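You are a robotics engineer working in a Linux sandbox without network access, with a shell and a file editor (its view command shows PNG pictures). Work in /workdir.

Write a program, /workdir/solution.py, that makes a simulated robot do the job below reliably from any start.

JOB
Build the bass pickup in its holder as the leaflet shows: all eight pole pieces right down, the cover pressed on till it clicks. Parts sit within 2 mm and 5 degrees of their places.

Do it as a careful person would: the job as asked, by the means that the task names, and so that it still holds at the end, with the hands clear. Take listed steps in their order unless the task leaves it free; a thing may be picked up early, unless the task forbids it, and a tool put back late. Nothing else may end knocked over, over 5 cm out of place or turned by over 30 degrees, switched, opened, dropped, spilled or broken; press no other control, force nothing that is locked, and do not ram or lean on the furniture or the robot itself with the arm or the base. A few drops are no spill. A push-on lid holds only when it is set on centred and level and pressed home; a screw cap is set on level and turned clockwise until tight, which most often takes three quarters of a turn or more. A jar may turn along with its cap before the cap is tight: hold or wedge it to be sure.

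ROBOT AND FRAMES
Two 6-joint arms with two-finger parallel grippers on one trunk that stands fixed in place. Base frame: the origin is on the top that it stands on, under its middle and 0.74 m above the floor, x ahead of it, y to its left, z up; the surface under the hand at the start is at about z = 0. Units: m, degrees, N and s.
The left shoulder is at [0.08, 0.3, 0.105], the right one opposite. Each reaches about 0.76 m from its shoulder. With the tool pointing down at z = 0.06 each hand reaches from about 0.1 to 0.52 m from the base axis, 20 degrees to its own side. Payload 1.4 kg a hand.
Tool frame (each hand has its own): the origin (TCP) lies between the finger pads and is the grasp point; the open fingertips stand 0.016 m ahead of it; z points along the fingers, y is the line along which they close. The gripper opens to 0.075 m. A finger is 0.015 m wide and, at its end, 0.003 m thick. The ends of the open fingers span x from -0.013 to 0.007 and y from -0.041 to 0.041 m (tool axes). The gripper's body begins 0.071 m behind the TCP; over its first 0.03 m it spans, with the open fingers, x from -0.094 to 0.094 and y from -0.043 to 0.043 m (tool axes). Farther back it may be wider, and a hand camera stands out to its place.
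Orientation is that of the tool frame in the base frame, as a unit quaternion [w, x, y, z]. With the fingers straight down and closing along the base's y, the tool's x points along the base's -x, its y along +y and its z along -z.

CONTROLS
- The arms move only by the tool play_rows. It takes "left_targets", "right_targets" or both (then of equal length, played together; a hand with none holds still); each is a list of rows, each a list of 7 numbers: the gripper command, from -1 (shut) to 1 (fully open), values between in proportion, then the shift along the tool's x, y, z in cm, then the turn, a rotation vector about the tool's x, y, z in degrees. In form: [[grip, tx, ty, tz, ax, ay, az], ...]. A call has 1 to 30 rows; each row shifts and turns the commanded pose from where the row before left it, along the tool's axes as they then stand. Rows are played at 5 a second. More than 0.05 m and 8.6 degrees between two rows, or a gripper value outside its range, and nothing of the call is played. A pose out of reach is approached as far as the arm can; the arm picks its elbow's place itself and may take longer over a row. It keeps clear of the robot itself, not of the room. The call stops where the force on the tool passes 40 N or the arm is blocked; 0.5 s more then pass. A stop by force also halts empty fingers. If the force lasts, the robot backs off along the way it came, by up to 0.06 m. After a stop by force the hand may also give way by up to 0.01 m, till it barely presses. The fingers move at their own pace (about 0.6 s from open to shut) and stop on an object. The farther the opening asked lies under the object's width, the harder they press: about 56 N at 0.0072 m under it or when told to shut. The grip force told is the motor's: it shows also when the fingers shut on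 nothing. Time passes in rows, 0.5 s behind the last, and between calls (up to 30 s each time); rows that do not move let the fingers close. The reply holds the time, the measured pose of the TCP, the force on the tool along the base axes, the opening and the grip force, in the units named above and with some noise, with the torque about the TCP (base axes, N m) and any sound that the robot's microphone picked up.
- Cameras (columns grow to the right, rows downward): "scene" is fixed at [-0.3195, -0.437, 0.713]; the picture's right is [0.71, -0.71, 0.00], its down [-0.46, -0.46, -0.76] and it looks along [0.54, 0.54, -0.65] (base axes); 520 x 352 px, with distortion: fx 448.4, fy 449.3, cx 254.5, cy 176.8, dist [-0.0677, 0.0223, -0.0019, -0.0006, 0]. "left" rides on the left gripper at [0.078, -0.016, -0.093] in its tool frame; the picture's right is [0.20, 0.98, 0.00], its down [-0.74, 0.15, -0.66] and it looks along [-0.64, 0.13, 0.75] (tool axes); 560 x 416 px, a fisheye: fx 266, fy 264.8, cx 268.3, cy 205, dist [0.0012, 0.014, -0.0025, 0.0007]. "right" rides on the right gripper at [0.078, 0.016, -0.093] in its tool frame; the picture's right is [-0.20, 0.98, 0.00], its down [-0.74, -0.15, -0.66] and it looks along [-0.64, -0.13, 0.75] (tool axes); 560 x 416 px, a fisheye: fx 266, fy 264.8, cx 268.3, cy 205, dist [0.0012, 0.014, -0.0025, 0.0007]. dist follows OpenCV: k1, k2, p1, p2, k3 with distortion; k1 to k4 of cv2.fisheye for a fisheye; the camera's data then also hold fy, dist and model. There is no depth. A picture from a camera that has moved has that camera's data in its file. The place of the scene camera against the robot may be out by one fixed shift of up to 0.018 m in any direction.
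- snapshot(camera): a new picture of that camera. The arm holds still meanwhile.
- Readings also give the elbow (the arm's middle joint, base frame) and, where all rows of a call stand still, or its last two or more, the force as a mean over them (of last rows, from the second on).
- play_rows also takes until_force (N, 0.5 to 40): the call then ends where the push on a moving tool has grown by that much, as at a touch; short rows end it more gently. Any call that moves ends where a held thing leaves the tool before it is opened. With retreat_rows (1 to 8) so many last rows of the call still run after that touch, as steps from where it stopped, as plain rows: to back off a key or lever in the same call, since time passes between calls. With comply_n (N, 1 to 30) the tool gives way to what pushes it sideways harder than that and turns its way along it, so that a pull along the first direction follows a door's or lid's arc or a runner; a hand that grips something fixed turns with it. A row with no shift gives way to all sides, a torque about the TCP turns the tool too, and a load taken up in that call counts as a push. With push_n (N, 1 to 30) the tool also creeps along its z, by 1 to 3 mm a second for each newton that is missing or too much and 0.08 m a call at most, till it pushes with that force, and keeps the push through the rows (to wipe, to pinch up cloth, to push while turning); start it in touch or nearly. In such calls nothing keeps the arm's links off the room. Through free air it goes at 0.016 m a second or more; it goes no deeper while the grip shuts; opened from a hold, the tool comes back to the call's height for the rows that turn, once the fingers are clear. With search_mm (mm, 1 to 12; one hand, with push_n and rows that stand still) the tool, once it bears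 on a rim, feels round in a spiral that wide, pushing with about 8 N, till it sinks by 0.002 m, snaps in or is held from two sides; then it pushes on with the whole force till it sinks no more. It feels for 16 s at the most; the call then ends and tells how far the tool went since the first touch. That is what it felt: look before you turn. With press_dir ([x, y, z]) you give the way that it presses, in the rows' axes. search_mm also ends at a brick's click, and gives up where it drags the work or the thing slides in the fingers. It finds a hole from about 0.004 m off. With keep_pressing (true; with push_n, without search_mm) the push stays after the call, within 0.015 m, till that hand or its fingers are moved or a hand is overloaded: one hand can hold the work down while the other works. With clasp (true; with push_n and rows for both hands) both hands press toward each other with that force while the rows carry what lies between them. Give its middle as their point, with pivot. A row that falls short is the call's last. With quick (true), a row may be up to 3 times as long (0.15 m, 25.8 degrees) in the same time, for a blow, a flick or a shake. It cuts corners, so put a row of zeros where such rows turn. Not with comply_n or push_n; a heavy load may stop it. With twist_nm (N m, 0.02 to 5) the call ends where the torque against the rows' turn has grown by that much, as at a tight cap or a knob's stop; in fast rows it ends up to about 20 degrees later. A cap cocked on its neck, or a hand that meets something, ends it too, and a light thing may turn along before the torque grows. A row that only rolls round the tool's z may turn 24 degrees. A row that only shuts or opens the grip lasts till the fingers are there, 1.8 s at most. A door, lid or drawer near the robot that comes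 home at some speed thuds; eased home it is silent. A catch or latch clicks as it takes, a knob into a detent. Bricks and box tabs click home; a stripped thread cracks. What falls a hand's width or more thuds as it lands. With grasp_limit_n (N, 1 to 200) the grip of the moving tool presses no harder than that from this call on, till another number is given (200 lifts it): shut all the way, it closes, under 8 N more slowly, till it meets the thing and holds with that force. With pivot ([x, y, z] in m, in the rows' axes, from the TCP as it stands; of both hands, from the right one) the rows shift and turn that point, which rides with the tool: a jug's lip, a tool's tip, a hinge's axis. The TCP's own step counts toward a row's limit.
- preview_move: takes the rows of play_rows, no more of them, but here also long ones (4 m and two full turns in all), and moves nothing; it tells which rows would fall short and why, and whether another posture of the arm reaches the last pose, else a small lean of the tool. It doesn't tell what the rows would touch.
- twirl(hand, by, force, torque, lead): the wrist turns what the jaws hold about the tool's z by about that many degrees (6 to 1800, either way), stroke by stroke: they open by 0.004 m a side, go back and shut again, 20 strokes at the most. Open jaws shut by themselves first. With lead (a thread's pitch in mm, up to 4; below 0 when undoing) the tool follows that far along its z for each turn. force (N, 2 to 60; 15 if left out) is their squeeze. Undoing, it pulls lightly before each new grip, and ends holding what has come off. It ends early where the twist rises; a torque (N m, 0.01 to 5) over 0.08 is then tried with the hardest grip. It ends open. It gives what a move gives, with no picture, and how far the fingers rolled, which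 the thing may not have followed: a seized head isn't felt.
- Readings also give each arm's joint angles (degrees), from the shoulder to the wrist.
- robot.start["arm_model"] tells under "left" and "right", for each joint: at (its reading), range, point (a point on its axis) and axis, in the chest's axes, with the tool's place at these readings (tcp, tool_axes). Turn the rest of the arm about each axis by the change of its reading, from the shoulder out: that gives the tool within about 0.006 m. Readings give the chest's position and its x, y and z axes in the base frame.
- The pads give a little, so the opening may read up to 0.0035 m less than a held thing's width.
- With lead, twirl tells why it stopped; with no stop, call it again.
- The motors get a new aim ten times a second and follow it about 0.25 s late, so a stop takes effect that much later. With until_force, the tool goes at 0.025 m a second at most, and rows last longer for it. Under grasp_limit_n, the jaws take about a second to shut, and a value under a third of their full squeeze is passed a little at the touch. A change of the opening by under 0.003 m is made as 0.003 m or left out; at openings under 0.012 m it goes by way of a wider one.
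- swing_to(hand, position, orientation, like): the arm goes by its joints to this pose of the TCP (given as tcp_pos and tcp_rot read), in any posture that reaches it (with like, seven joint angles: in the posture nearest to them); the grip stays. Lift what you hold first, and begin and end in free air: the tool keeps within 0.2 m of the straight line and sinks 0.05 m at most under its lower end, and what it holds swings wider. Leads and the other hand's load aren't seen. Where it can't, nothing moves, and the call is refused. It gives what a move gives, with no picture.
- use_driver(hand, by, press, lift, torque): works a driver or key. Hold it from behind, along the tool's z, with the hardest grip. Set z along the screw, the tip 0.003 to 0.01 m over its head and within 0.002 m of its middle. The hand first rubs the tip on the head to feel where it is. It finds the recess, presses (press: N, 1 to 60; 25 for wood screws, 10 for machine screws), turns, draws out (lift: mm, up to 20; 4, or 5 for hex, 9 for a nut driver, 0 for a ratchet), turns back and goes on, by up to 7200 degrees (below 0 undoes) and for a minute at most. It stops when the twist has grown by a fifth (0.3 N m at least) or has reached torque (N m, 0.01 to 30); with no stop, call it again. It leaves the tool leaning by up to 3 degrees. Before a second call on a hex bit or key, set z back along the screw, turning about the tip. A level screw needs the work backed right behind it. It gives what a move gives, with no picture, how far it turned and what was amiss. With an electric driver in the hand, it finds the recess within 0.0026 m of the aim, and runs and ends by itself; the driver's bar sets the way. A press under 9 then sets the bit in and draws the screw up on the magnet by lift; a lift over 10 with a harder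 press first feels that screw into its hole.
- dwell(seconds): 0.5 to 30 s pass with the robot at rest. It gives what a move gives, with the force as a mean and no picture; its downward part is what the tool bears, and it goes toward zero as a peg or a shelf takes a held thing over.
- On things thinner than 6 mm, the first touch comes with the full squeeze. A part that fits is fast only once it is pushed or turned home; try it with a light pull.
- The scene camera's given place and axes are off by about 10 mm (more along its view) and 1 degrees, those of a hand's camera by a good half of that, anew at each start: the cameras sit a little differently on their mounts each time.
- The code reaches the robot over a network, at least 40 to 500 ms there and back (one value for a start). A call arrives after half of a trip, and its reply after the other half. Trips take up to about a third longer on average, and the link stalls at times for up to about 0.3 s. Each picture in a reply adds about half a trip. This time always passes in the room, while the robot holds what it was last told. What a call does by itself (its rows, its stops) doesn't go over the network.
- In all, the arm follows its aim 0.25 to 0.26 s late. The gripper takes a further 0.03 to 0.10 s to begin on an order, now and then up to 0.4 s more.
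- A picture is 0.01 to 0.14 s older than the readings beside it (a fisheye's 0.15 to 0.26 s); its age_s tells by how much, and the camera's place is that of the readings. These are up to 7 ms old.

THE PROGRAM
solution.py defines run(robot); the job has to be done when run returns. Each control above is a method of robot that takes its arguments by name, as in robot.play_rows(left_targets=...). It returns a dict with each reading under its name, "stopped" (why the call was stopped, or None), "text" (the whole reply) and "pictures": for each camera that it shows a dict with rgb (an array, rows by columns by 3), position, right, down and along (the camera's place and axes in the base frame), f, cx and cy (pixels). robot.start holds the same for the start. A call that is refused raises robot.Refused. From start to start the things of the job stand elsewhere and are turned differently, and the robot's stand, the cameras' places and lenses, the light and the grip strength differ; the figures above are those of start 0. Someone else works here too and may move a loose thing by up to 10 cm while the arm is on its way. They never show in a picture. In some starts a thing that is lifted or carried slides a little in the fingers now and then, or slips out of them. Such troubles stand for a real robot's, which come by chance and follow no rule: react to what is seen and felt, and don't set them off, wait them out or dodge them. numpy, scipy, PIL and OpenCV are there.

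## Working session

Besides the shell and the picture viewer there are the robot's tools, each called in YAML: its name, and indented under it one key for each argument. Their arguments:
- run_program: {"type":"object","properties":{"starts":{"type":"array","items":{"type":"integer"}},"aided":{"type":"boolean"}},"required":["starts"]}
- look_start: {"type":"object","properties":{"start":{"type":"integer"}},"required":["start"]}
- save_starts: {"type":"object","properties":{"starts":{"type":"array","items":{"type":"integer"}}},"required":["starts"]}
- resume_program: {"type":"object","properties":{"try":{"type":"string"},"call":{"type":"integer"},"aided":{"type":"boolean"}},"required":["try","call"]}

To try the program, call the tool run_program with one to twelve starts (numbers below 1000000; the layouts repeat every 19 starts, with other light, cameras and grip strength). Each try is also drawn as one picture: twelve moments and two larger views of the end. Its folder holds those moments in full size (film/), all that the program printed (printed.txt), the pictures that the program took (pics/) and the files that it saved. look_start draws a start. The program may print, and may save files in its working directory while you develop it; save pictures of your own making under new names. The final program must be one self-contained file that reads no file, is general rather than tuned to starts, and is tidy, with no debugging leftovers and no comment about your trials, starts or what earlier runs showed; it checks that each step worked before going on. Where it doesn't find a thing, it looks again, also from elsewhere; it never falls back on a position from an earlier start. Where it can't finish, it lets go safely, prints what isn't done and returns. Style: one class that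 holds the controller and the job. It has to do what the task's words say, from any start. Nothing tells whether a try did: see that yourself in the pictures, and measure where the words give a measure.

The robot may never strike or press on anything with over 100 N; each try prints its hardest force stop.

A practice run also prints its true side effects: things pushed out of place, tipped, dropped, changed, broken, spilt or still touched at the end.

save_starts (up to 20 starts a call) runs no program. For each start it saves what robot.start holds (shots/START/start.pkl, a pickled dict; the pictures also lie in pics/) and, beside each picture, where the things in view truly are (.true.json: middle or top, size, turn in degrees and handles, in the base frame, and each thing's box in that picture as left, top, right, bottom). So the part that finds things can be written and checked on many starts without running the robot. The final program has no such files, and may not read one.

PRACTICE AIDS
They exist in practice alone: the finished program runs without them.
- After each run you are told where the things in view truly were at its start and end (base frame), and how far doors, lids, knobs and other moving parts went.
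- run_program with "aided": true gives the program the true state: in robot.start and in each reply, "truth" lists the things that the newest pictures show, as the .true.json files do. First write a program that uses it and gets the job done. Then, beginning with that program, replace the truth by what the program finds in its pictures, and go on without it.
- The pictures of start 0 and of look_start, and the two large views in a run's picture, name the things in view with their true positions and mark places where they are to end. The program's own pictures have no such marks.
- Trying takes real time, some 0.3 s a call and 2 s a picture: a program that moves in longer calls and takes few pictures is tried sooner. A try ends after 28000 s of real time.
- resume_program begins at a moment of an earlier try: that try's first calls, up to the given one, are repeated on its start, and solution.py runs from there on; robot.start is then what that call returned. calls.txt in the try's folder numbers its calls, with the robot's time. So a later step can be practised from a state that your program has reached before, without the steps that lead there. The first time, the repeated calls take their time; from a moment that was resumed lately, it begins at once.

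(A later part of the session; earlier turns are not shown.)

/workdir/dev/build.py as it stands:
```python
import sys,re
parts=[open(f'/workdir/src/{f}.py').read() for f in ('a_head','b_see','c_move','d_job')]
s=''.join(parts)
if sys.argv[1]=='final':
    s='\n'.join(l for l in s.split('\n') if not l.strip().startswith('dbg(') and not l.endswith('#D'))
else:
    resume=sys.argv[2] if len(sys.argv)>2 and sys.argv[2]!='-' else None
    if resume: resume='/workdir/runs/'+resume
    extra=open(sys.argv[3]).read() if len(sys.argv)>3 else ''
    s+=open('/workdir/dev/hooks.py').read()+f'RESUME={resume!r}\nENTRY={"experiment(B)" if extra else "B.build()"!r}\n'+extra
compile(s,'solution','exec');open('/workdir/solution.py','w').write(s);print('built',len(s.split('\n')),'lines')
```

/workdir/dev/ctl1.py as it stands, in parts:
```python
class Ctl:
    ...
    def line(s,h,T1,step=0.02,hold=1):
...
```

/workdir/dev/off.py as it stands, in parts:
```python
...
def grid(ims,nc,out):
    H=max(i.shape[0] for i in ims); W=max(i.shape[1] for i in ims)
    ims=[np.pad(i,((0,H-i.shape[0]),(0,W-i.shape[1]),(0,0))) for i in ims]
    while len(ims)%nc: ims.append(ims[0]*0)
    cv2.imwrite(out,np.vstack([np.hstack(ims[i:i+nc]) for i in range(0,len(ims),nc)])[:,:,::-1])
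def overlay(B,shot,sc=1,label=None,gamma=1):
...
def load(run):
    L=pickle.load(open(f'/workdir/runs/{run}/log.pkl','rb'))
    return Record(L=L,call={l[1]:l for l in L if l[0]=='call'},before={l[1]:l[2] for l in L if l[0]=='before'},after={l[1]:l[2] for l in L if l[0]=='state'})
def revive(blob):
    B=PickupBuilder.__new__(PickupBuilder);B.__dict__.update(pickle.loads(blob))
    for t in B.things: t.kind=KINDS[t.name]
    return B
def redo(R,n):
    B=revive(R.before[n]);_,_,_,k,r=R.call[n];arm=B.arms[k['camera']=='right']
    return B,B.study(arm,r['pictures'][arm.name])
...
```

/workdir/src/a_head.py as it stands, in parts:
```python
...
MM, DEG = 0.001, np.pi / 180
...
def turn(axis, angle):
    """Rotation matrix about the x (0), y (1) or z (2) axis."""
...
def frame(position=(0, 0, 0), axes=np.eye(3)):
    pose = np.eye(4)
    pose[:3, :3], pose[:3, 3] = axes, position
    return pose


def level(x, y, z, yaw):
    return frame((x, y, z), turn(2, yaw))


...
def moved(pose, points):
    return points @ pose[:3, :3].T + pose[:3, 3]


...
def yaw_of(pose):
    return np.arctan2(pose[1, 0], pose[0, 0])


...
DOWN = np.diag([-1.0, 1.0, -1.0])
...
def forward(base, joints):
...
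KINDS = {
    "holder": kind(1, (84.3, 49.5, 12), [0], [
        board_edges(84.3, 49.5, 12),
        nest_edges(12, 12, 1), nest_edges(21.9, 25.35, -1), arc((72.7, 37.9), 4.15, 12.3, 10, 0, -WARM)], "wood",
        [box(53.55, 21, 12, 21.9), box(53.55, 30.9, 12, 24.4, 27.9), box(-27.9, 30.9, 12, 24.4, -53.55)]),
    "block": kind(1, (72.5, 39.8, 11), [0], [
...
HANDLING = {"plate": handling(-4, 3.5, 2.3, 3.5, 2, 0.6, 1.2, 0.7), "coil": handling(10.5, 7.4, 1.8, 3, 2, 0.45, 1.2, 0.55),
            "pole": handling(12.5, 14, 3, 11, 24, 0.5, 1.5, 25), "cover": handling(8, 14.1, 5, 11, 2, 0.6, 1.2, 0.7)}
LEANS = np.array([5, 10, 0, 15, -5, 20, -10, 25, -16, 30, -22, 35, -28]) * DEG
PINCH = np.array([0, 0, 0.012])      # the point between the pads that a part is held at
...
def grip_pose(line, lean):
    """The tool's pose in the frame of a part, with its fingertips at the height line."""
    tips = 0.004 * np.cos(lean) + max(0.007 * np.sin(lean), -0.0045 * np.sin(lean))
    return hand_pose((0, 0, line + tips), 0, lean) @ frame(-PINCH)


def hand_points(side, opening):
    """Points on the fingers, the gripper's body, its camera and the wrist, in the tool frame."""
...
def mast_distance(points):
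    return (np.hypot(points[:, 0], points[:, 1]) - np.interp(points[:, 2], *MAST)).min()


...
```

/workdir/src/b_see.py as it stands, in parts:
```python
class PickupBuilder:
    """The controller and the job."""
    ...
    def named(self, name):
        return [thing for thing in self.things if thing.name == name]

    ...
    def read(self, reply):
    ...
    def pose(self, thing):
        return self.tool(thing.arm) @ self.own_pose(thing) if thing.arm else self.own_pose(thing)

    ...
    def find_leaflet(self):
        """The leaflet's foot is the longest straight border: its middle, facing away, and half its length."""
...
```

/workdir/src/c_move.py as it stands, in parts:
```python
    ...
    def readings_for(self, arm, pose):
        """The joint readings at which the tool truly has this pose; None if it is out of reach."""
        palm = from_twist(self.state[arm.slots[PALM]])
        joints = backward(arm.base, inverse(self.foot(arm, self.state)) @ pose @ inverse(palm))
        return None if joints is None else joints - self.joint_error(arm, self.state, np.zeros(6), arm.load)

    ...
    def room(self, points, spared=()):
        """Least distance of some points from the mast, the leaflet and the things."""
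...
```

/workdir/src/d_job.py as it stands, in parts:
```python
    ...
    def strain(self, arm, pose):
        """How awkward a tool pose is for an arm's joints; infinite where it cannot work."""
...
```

```bash
cd /workdir; cat > tmp/pl4.py <<'EOF'
exec(open('dev/off.py').read())
D=pickle.load(open('tmp/surveyed.pkl','rb'))
B=PickupBuilder.__new__(PickupBuilder);B.__dict__.update(D[1]);B.rest=None;B.failed_grips=[]
for t in B.things: t.kind=KINDS[t.name]
t=min(B.named('pole'),key=lambda t:B.pose(t)[0,3]);print(B.pose(t)[:3,3]*1000)
res=[]
for arm in B.arms:
  for lean in np.array([0,5,15,25,35,-10,-16,-22,-28,-34])*DEG:
   for roll in np.array([0,12,-12])*DEG:
    for op in (0.0245,0.018):
     for spin in HANDLING['pole'].turns:
        P=B.pose(t)@level(0,0,0,spin)@frame((0,0,0.0125))@frame(axes=turn(0,roll))@grip_pose(0,lean)
        s=B.strain(arm,P)
        if s==np.inf: continue
        pts=hand_points(arm.side,op);h=moved(P,pts)
        r=B.room(h,[t]);m=mast_distance(moved(forward(arm.base,B.readings_for(arm,P)),pts))-0.008
        if min(r,m)>0 and h[:,2].min()>0: res.append((round(min(r,m)*1000,1),arm.name,round(lean/DEG),round(roll/DEG),op,round((yaw_of(P@frame(axes=DOWN)))/DEG),round(s,1)))
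for r in sorted(res)[::-1][:45]: print(r)
EOF
python3 tmp/pl4.py
```

```text
[ 65.73 -24.41   0.04]
(np.float64(4.5), 'left', 35, -12, 0.018, -112, np.float64(0.4))
(np.float64(4.3), 'left', -22, 12, 0.0245, -10, np.float64(1.4))
(np.float64(4.2), 'left', -22, 12, 0.018, -10, np.float64(1.4))
(np.float64(4.1), 'left', 25, -12, 0.018, -114, np.float64(0.4))
(np.float64(3.9), 'left', -28, 12, 0.0245, -9, np.float64(2.4))
(np.float64(3.8), 'left', 35, -12, 0.018, -127, np.float64(0.8))
(np.float64(3.8), 'left', -28, 12, 0.018, -9, np.float64(2.4))
(np.float64(3.8), 'left', -34, -12, 0.0245, -23, np.float64(0.9))
(np.float64(3.7), 'left', -34, 0, 0.0245, -15, np.float64(1.1))
(np.float64(3.6), 'left', 35, -12, 0.018, -172, np.float64(2.2))
(np.float64(3.6), 'left', -34, -12, 0.018, -23, np.float64(0.9))
(np.float64(3.5), 'left', -34, 0, 0.018, -15, np.float64(1.1))
(np.float64(3.2), 'left', 15, -12, 0.018, -117, np.float64(0.4))
(np.float64(3.0), 'left', 35, -12, 0.018, -142, np.float64(1.1))
(np.float64(3.0), 'left', -16, -12, 0.018, -108, np.float64(2.2))
(np.float64(2.8), 'left', -34, -12, 0.0245, -38, np.float64(1.0))
(np.float64(2.8), 'left', -34, -12, 0.018, -38, np.float64(1.0))
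(np.float64(2.7), 'left', 35, -12, 0.0245, -172, np.float64(2.2))
(np.float64(2.7), 'left', 35, -12, 0.018, -157, np.float64(1.6))
(np.float64(2.6), 'left', -10, 12, 0.018, 2, np.float64(1.1))
(np.float64(2.5), 'left', -10, -12, 0.018, -107, np.float64(0.6))
(np.float64(2.3), 'left', 5, -12, 0.018, -119, np.float64(0.4))
(np.float64(2.3), 'left', -34, 12, 0.018, 53, np.float64(2.7))
(np.float64(2.2), 'left', 0, 12, 0.018, 0, np.float64(1.1))
(np.float64(2.2), 'left', -16, 12, 0.018, 3, np.float64(1.1))
(np.float64(2.0), 'left', -28, 12, 0.018, 51, np.float64(3.1))
(np.float64(1.9), 'left', -10, 12, 0.0245, 2, np.float64(1.1))
(np.float64(1.8), 'left', 0, 12, 0.0245, 0, np.float64(1.1))
(np.float64(1.7), 'left', -22, 12, 0.018, 5, np.float64(1.1))
(np.float64(1.7), 'left', -34, 0, 0.018, 45, np.float64(3.9))
(np.float64(1.6), 'left', 25, -12, 0.018, -129, np.float64(0.6))
(np.float64(1.5), 'left', 35, 0, 0.018, 180, np.float64(2.0))
(np.float64(1.4), 'left', 35, -12, 0.0245, -112, np.float64(0.4))
(np.float64(1.4), 'left', -16, 12, 0.0245, 3, np.float64(1.1))
(np.float64(1.4), 'left', -28, 12, 0.018, 6, np.float64(1.2))
(np.float64(1.3), 'left', -28, 0, 0.018, 0, np.float64(1.0))
(np.float64(1.2), 'left', 35, 0, 0.0245, 180, np.float64(2.0))
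(np.float64(1.2), 'left', -16, -12, 0.018, -93, np.float64(1.0))
(np.float64(1.1), 'left', -10, 0, 0.018, 15, np.float64(1.1))
(np.float64(1.1), 'left', -10, -12, 0.018, -92, np.float64(0.5))
(np.float64(1.1), 'left', -34, 12, 0.018, 8, np.float64(1.3))
(np.float64(1.0), 'left', -10, 12, 0.018, 17, np.float64(1.3))
(np.float64(1.0), 'left', -22, 12, 0.0245, 5, np.float64(1.1))
(np.float64(0.9), 'left', 35, -12, 0.0245, -157, np.float64(1.6))
(np.float64(0.9), 'left', 25, -12, 0.0245, -114, np.float64(0.4))
```

```bash
cd /workdir; sed -i 's/-22, 35, -28\])/-22, 35, -28, -34])/' src/a_head.py; python3 dev/build.py dev
```

```text
built 1561 lines
```

run_program:
  starts: [2]
  aided: true

```text
start 2: the program ran to its end; ended at 297 s after 112 calls; force stops 0; side effects: none; picture: runs/017_start2/film.png
truly, at the start (base frame, m): pickup baseplate middle [0.197, 0.218, 0.023], turned -112.0 degrees; pickup coil middle [0.4, 0.178, 0.007], turned -46.0 degrees; pickup coil middle [0.416, 0.016, 0.007], turned -92.0 degrees; pole piece middle [0.211, -0.093, 0.011], turned 28.0 degrees; pole piece middle [0.173, -0.027, 0.011], turned -35.0 degrees; pole piece middle [0.208, -0.207, 0.011], turned 153.0 degrees; pole piece middle [0.319, -0.319, 0.011], turned -43.0 degrees; pole piece middle [0.319, -0.126, 0.015], turned -90.0 degrees; pole piece middle [0.319, -0.162, 0.015], turned -90.0 degrees; pole piece middle [0.368, -0.23, 0.011], turned -91.0 degrees; pole piece middle [0.235, -0.174, 0.011], turned 82.0 degrees; pickup cover middle [0.418, -0.189, 0.009], turned -93.0 degrees; pole block middle [0.297, -0.18, 0.006], turned -90.0 degrees; plate rest middle [0.197, 0.218, 0.009], turned -112.0 degrees; leaflet middle [0.599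, -0.06, 0.133], turned -81.0 degrees
truly, at the end (base frame, m): pickup baseplate middle [0.312, 0.025, 0.027], turned -90.0 degrees; pickup coil middle [0.477, 0.23, 0.007], turned -69.0 degrees; pickup coil middle [0.299, 0.026, 0.032], turned -90.0 degrees; pole piece middle [0.211, -0.093, 0.011], turned 28.0 degrees; pole piece middle [0.173, -0.027, 0.011], turned -35.0 degrees; pole piece middle [0.208, -0.207, 0.011], turned 153.0 degrees; pole piece middle [0.319, -0.319, 0.011], turned -43.0 degrees; pole piece middle [0.319, -0.126, 0.015], turned -90.0 degrees; pole piece middle [0.368, -0.23, 0.011], turned -91.0 degrees; pole piece middle [0.235, -0.174, 0.011], turned 82.0 degrees; pickup cover middle [0.418, -0.189, 0.009], turned -93.0 degrees; plate rest middle [0.197, 0.218, 0.009], turned -112.0 degrees; pole block middle [0.297, -0.18, 0.006], turned -90.0 degrees
Going on after a setback: the coil is gone.
Going on after a setback: the coil needs another grip.
>", line 1, in <module>
  File "solution.py", line 1485, in build
    self.fill(self.seats_on(plate, "coil", [(0, y, plate.kind.size[2]) for y in (-ROW, ROW)]))
    ~~~~~~~~~^^^^^^^^^^^^^^^^^^^^^^^^^^^^^^^^^^^^^^^^^^^^^^^^^^^^^^^^^^^^^^^^^^^^^^^^^^^^^^^^^
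  File "solution.py", line 1424, in fill
    plan = self.choose(seats) or self.relay(seats) or self.search(seats)
                                                      ~~~~~~~~~~~^^^^^^^
  File "solution.py", line 1468, in search
    raise RuntimeError(f"no {seats[0].name} was found within reach")
RuntimeError: no coil was found within reach
```

```bash
cd /workdir; cat > dev/log.sh <<'EOF'
#!/bin/sh
cut -c1-${2:-210} /workdir/runs/$1/log.txt | grep -v -e nudge -e CHECKP | sed 's/+pla[^ ]* //; s/+pol[^ ]* //g; s/+coi[^ ]* //g'
EOF
chmod +x dev/log.sh; dev/log.sh 017_start2 | head -120
```

```text
  4    look right  
  6    look right  
  8    look right  
 10    look right  
 13    look left  
 15    look left  
 17    look left  
 19    look left  
 19 survey ['block', 'cover', 'pole', 'pole', 'pole', 'pole', 'pole', 'pole', 'holder', 'coil', 'pole', 'pole', 'coil', 'plate']
 19 === fill plate left lean 5.000 cost 1.254 [0.2  0.22 0.02] [0.31 0.02 0.02]
 21    look left  
 22      settle 0 [-0.16 -2.12 -0.03 -0.67 -0.02 -0.04] h 12.1
 23      settle 1 [ 0.56  0.28 -0.03 -0.24 -0.02  0.43] h 11.8
 24      lower 11.816 0.328
 24 lowered, left 0.328
 25 in hand [ 0.09 -0.25 -0.48 -0.2  -0.02  0.19] opening 0.053
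 28    look left *pla:0.66/3 [T-E [0.37 0.73 0.77] tilt 1/0.9] 
 30      settle 0 [ 0.92 -0.54 -0.    0.1  -0.03 -0.16] h 0.4
 31    look left *pla:0.72/5 [T-E [ 1.09  0.47 -0.26] tilt 0/0.1] 
 32      settle 0 [ 1.19 -0.38 -0.   -0.03 -0.04  0.03] h 0.6
 34      settle 1 [-0.14  0.64 -0.    0.15  0.34 -0.06] h 6.9
 35      settle 2 [-0.67  1.41 -0.    0.36  0.5  -0.04] h 6.5
 36      settle 3 [ 0.35 -0.58 -0.   -0.09  0.19  0.34] h 6.8
 37 touch: depth 0.795 miss [ 0.92  0.06  0.   -0.05  0.22  0.45] force [-1.9  3.4  1.9]
 38 pressed: depth [ 0.63 -0.57  2.89] force [ 1.1 -0.9 11.4]
 42    look left [T-E [ 0.83  0.21 -0.28] tilt 0/0.1] 
 42 seated [-0.11 -0.    0.56  0.02  0.2  -0.25]
 42 === fill coil left lean 5.000 cost 0.909 [0.4  0.18 0.  ] [0.3  0.02 0.02]
 44    look left coi:0.00/0 [T-E [ 0.67  0.3  -0.17] tilt 0/0.1] 
 44 SETBACK the coil is gone
 44 === fill coil left lean 5.000 cost 1.393 [0.48 0.23 0.  ] [0.3  0.02 0.02]
 46    look left [T-E [ 0.63  0.29 -0.23] tilt 0/0.1] 
 46 SETBACK the coil needs another grip
 46 === fill coil left lean 5.000 cost 1.659 [0.41 0.02 0.  ] [0.3  0.02 0.02]
 46    cross room -0.007 0.240
 49    look left [T-E [ 0.69  0.4  -0.16] tilt 0/0.1] 
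 50      settle 0 [ 1.15 -0.42 -0.   -0.3  -0.   -0.07] h 8.0
 51      settle 1 [ 0.75 -0.58 -0.   -0.32  0.02  0.41] h 8.0
 52      lower 8.014 -1.769
 54      lower 1.461 -0.817
 54 lowered, left -0.817
 55 in hand [ 1.02  0.72  0.73  0.07 -0.36  0.36] opening 0.021
 58    look left *coi:0.82/1 [T-E [0.76 0.63 0.59] tilt 0/0.3] 
 59      settle 0 [ 1.14  0.37 -0.   -0.05 -0.33 -0.15] h 4.6
 60      settle 1 [ 0.68  0.08 -0.   -0.15 -0.19 -0.05] h 4.6
 61    look left *coi:0.78/0 [T-E [ 0.16 -0.19  0.43] tilt 1/0.3] 
 61      settle 0 [-0.11 -0.14 -0.   -0.24 -0.18 -0.05] h 4.3
 62 touch: depth 4.699 miss [ 1.05  0.35  0.   -0.14 -0.19 -0.11] force [-1.1  2.   1.1]
 63 pressed: depth [ 2.1  -0.64  7.81] force [-0.7  1.8  9.7]
 67    look left [T-E [0.01 0.94 0.22] tilt 0/0.2] 
 67 seated [-0.31 -0.24 -0.09  0.13 -0.05 -0.08]
 69    look left [T-E [-0.1   0.92  0.35] tilt 0/0.2] 
 71    look left [T-E [-0.07  0.85  0.29] tilt 0/0.3] 
 74    look left [T-E [-0.04  0.87  0.26] tilt 0/0.3] 
 76    look left [T-E [0.07 0.92 0.27] tilt 0/0.4] 
 78    look left [T-E [0.13 0.9  0.29] tilt 0/0.4] 
 80    look left [T-E [0.11 0.89 0.26] tilt 0/0.3] 
 83    look left [T-E [0.12 0.91 0.26] tilt 0/0.3] 
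 86    look left [T-E [0.12 0.92 0.29] tilt 0/0.3] 
 88    look left [T-E [0.13 0.9  0.28] tilt 0/0.3] 
 91    look left [T-E [0.13 0.9  0.28] tilt 0/0.3] 
 94    look right [T-E [0.21 0.76 0.15] tilt 0/0.3] 
 96    look right [T-E [0.2  0.69 0.11] tilt 0/0.3] 
 98    look right [T-E [0.14 0.68 0.05] tilt 0/0.3] 
100    look right [T-E [0.13 0.69 0.04] tilt 0/0.2] 
102    look right [T-E [0.19 0.63 0.02] tilt 0/0.2] 
104    look right [T-E [0.16 0.6  0.02] tilt 0/0.2] 
106    look right [T-E [0.13 0.62 0.03] tilt 0/0.3] 
108    look right [T-E [0.14 0.6  0.03] tilt 0/0.3] 
110    look right [T-E [0.14 0.59 0.02] tilt 0/0.3] 
112    look right [T-E [0.13 0.57 0.02] tilt 0/0.3] 
112 Traceback (most recent call last):
  File "solution.py", line 1553, in run
    eval(ENTRY)
    ~~~~^^^^^^^
  File "<string>", line 1, in <module>
  File "solution.py", line 1485, in build
    self.fill(self.seats_on(plate, "coil", [(0, y, plate.kind.size[2]) for y in (-ROW, ROW)]))
    ~~~~~~~~~^^^^^^^^^^^^^^^^^^^^^^^^^^^^^^^^^^^^^^^^^^^^^^^^^^^^^^^^^^^^^^^^^^^^^^^^^^^^^^^^^
  File "solution.py", line 1424, in fill
    plan = self.choose(seats) or self.relay(seats) or self.search(seats)
                                                      ~~~~~~~~~~~^^^^^^^
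  File "solution.py", line 1468, in search
    raise RuntimeError(f"no {seats[0].name} was found within reach")
RuntimeError: no coil was found within reach

112 real 445.423 cpu 54.408 pics 38
```

View /workdir/runs/017_start2/film.png

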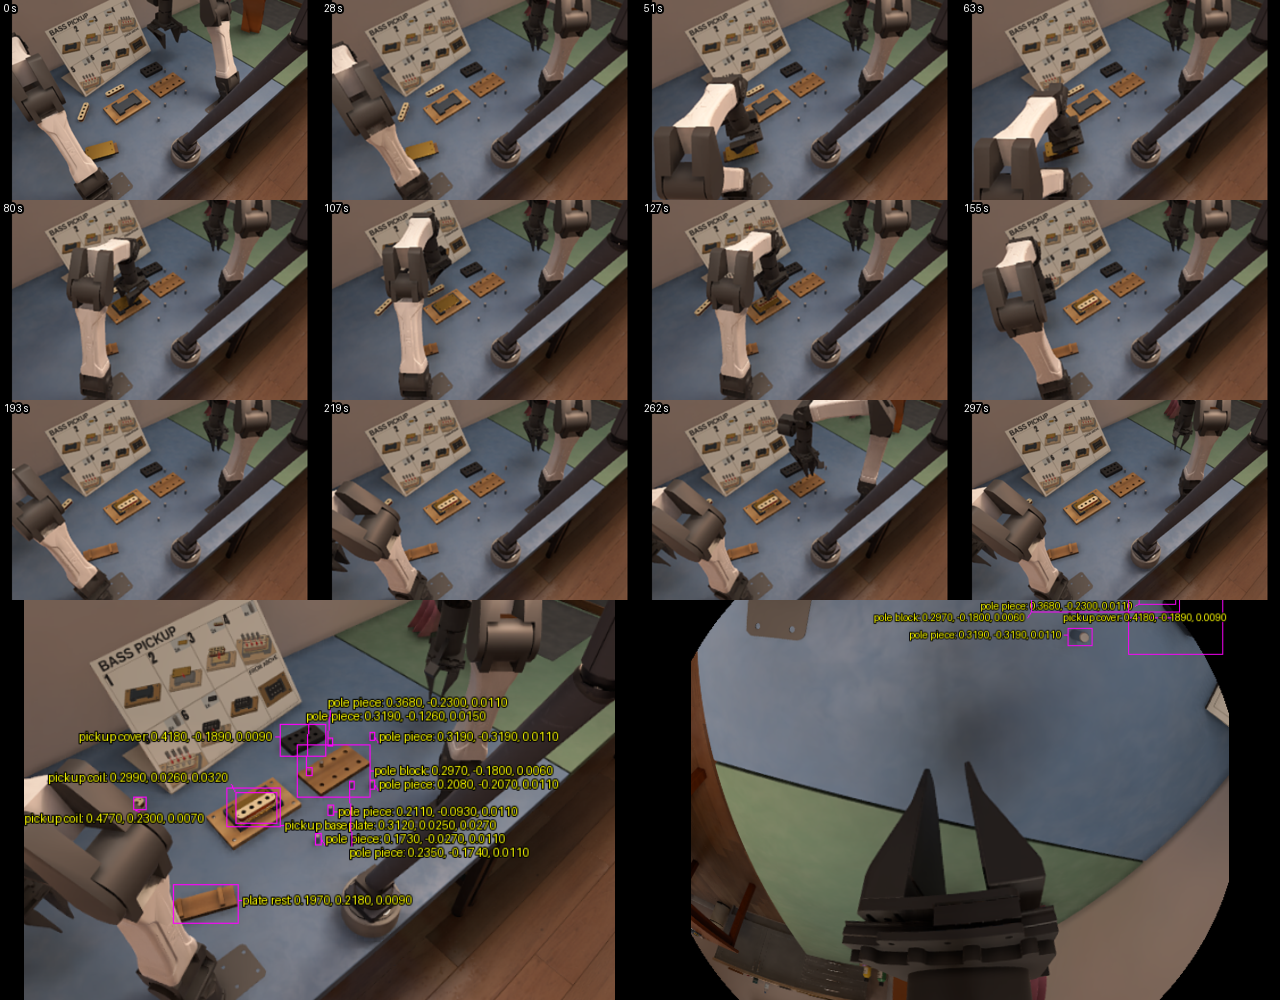

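```bash
cd /workdir; cat > tmp/l1.py <<'EOF'
exec(open('dev/off.py').read())
R=load('017_start2')
ims=[]
for n in (19,44,46,49,69,112):
    B=revive(R.after[n]);l=B.find_leaflet()
    print(n,l[0][:2,3],yaw_of(l[0])/DEG,l[1], B.leaflet and (B.leaflet[0][:2,3],yaw_of(B.leaflet[0])/DEG,B.leaflet[1]))
    im=np.zeros((500,400,3),np.uint8)
    f=lambda p:(int((p[0]-0.1)*600),int((0.45-p[1])*600))
    for p in B.paper_border: cv2.circle(im,f(p),1,(255,255,255),-1)
    a,b=moved(l[0],np.array([(0,-l[1],0),(0,l[1],0)]));cv2.line(im,f(a),f(b),(255,0,0),1)
    ims.append(im)
grid(ims,3,'tmp/a.png')
EOF
python3 tmp/l1.py
```

```text
Traceback (most recent call last):
  File "/workdir/tmp/l1.py", line 6, in <module>
    print(n,l[0][:2,3],yaw_of(l[0])/DEG,l[1], B.leaflet and (B.leaflet[0][:2,3],yaw_of(B.leaflet[0])/DEG,B.leaflet[1]))
            ~^^^
TypeError: 'NoneType' object is not subscriptable
```

View /workdir/tmp/a.png

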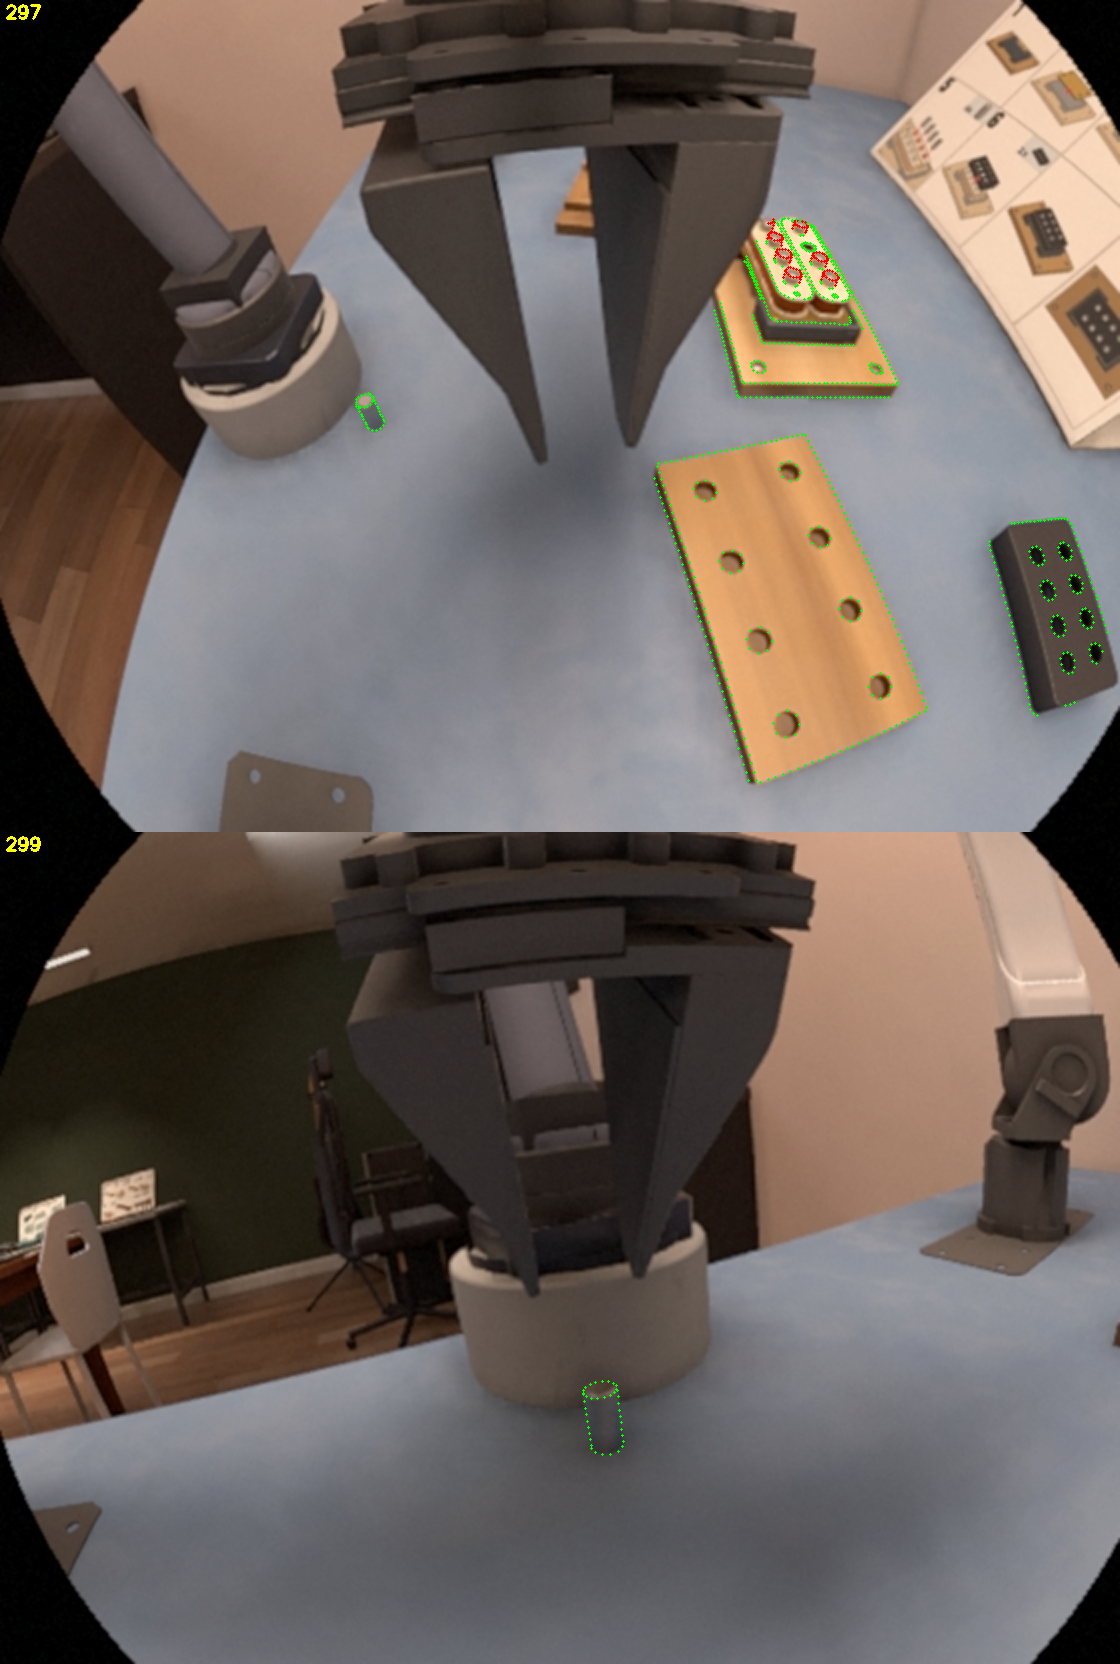

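```bash
cd /workdir; cat > tmp/l1.py <<'EOF'
exec(open('dev/off.py').read())
R=load('017_start2')
ims=[]
for n in (19,44,46,49,69,112):
    B=revive(R.after[n]);l=B.find_leaflet()
    im=np.zeros((500,400,3),np.uint8)
    f=lambda p:(int((p[0]-0.1)*600),int((0.45-p[1])*600))
    for p in B.paper_border: cv2.circle(im,f(p),1,(255,255,255),-1)
    if l:
        print(n,l[0][:2,3],yaw_of(l[0])/DEG,l[1])
        a,b=moved(l[0],np.array([(0,-l[1],0),(0,l[1],0)]));cv2.line(im,f(a),f(b),(255,0,0),1)
    ims.append(im)
for n in (10,19,46):
    B,s=redo(R,n); ims.append(cv2.resize(overlay(B,s),(400,297)))
grid(ims,3,'tmp/a.png')
EOF
python3 tmp/l1.py
```

```text
44 [ 0.49 -0.  ] 10.0 0.2975000000000001
46 [0.48 0.07] 9.0 0.23500000000000001
49 [0.48 0.07] 9.0 0.23500000000000001
69 [0.48 0.07] 9.0 0.225
112 [ 0.51 -0.08] 9.0 0.2275
```

View /workdir/tmp/a.png

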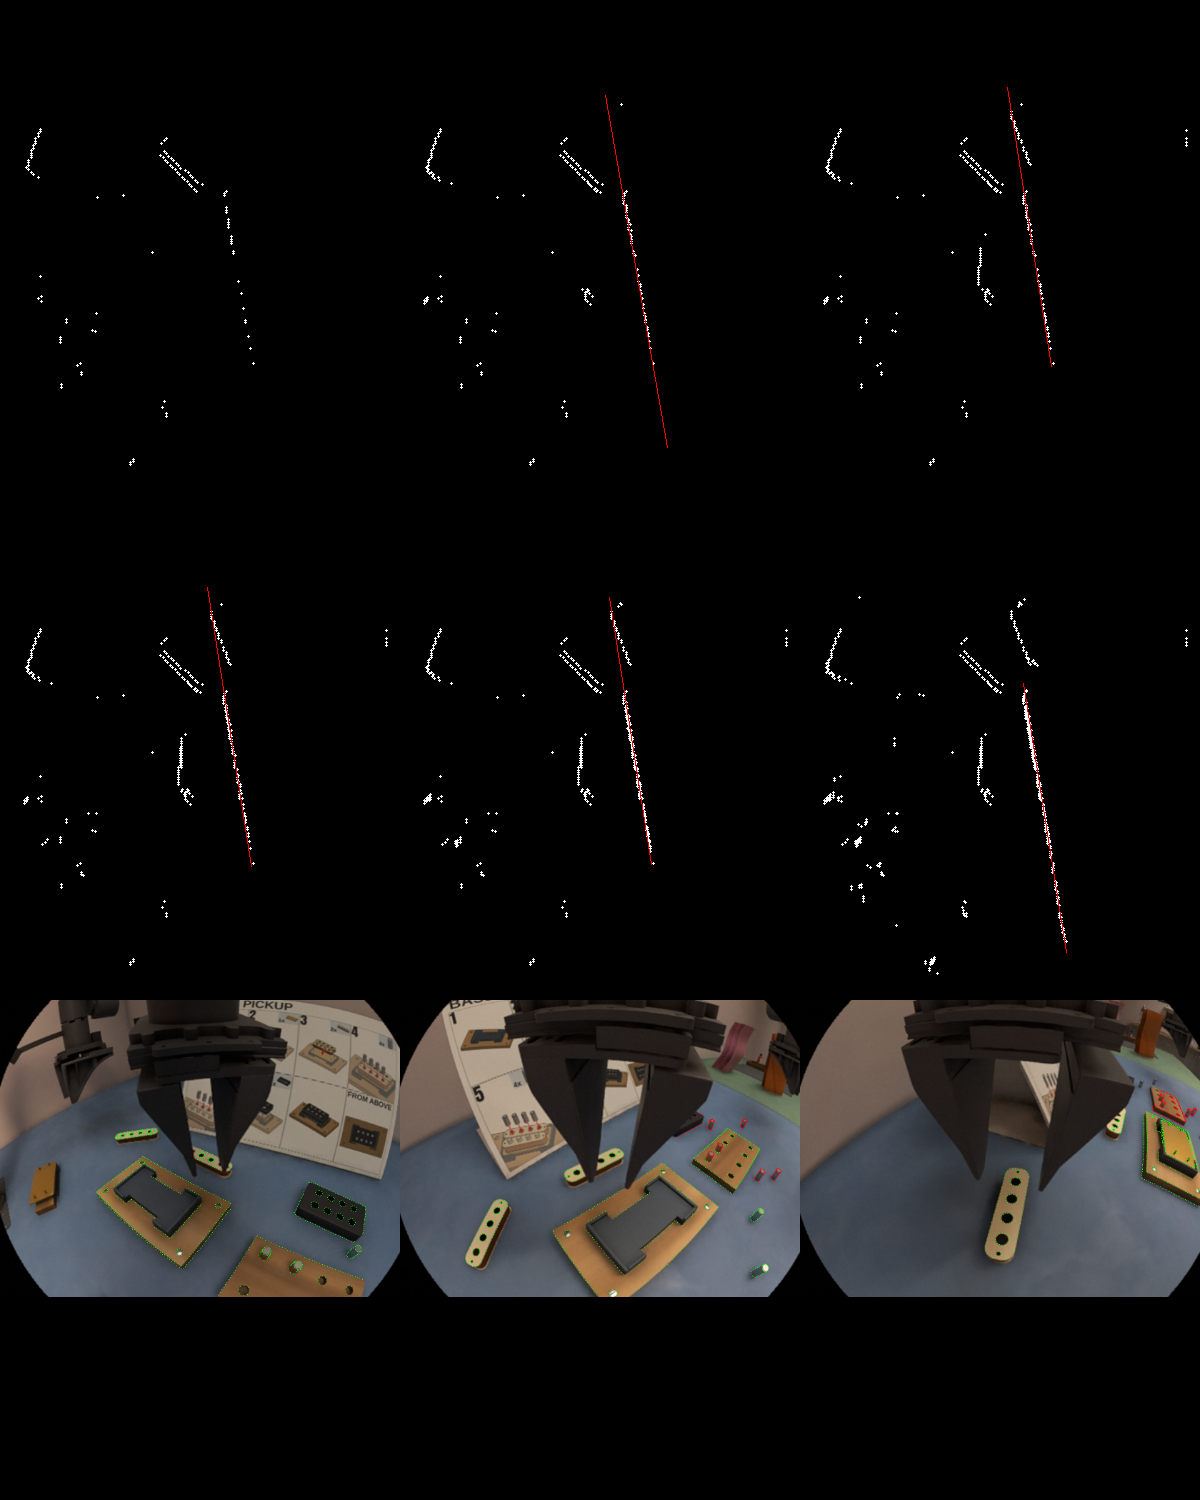

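```bash
cd /workdir; cat tmp/t5.py; python3 - <<'EOF'
import json,glob
for f in glob.glob('/workdir/shots/2/pics/*scene*.true.json')+glob.glob('/workdir/shots/2/*scene*.true.json'):
    d=json.load(open(f)); print([t for t in (d if isinstance(d,list) else d['things']) if 'leaf' in t['name']])
EOF
```

```text
exec(open('dev/off.py').read())
NM={'pickup baseplate':'plate','pickup coil':'coil','pickup cover':'cover','pole block':'block','pole piece':'pole'}
sur=[];det=[]
DBG['track']=lambda B,s,t,f:sur.append((t.name,f.match,f.surprise))
DBG['detect']=lambda B,s,n,g,sc,f:f and det.append((n,g[:3,3],f.match,0,np.linalg.norm(f.pose[:3,3])))
DBG['study']=lambda B,s,l:l and print('    lost',[(t.name,B.pose(t)[:2,3]) for t in l])
alld=[]
for st in range(int(sys.argv[1]),19,2):
    det.clear();t0=time.time();B,tr=replay(st)
    tr=[t for t in json.load(open(glob.glob(f'shots/{st}/pics/*scene.true.json')[0]))['things']]+tr
    T={}
    for u in tr: T[u['name'],tuple(np.round(u['centre'][:2],2))]=u
    miss=[];err=[];used=set()
    for u in T.values():
        if u['name'] in NM:
            c=[(np.linalg.norm(B.pose(t)[:2,3]-u['centre'][:2]),id(t)) for t in B.named(NM[u['name']])]
            if c and min(c)[0]<0.01: err.append(min(c)[0]);used.add(min(c)[1])
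            else: miss.append((NM[u['name']],u['centre'][:2]))
    for d in det:
        c=[np.linalg.norm(d[1][:2]-u['centre'][:2]) for u in T.values() if NM.get(u['name'])==d[0]]
        alld.append((d[0],bool(c) and min(c)<0.02,*d[2:]))
    lf=B.find_leaflet();u=[u for u in T.values() if u['name']=='leaflet'][0];y=u['yaw']*DEG+np.pi/2
    print(st,'%.0fs'%(time.time()-t0),'maxerr %.1f'%(1000*max(err)),'miss',miss,'false',[(t.name,B.pose(t)[:3,3],t.sightings) for t in B.things if id(t) not in used and t.name!='holder'],
      'leaf',lf and (moved(inverse(level(*u['centre'][:2],0,y)),lf[0][:3,3])[:2]*1000,round((yaw_of(lf[0])-y)/DEG,1),round(lf[1],3)),flush=True)
for n in ('plate','pole'):
    a=np.array([s[1:] for s in sur if s[0]==n])
    print(n,len(a),'match',np.percentile(a[:,0],[2,5,10,25,50]),'surprise',np.percentile(a[:,1],[50,75,90,97]))
    for ok in (True,False):
        a=np.array([d[2:] for d in alld if d[0]==n and d[1]==ok])
        if len(a): print('  det',ok,len(a),np.percentile(a[:,0],[0,5,10,25,50,75,90,100]))
[{'name': 'leaflet', 'centre': [0.599, -0.06, 0.133], 'size': [0.42, 0.193, 0.265], 'yaw': -81.0, 'tilt': 0, 'foot_top_z': [0.0, 0.265], 'box': [57, -11, 244, 172]}]
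```

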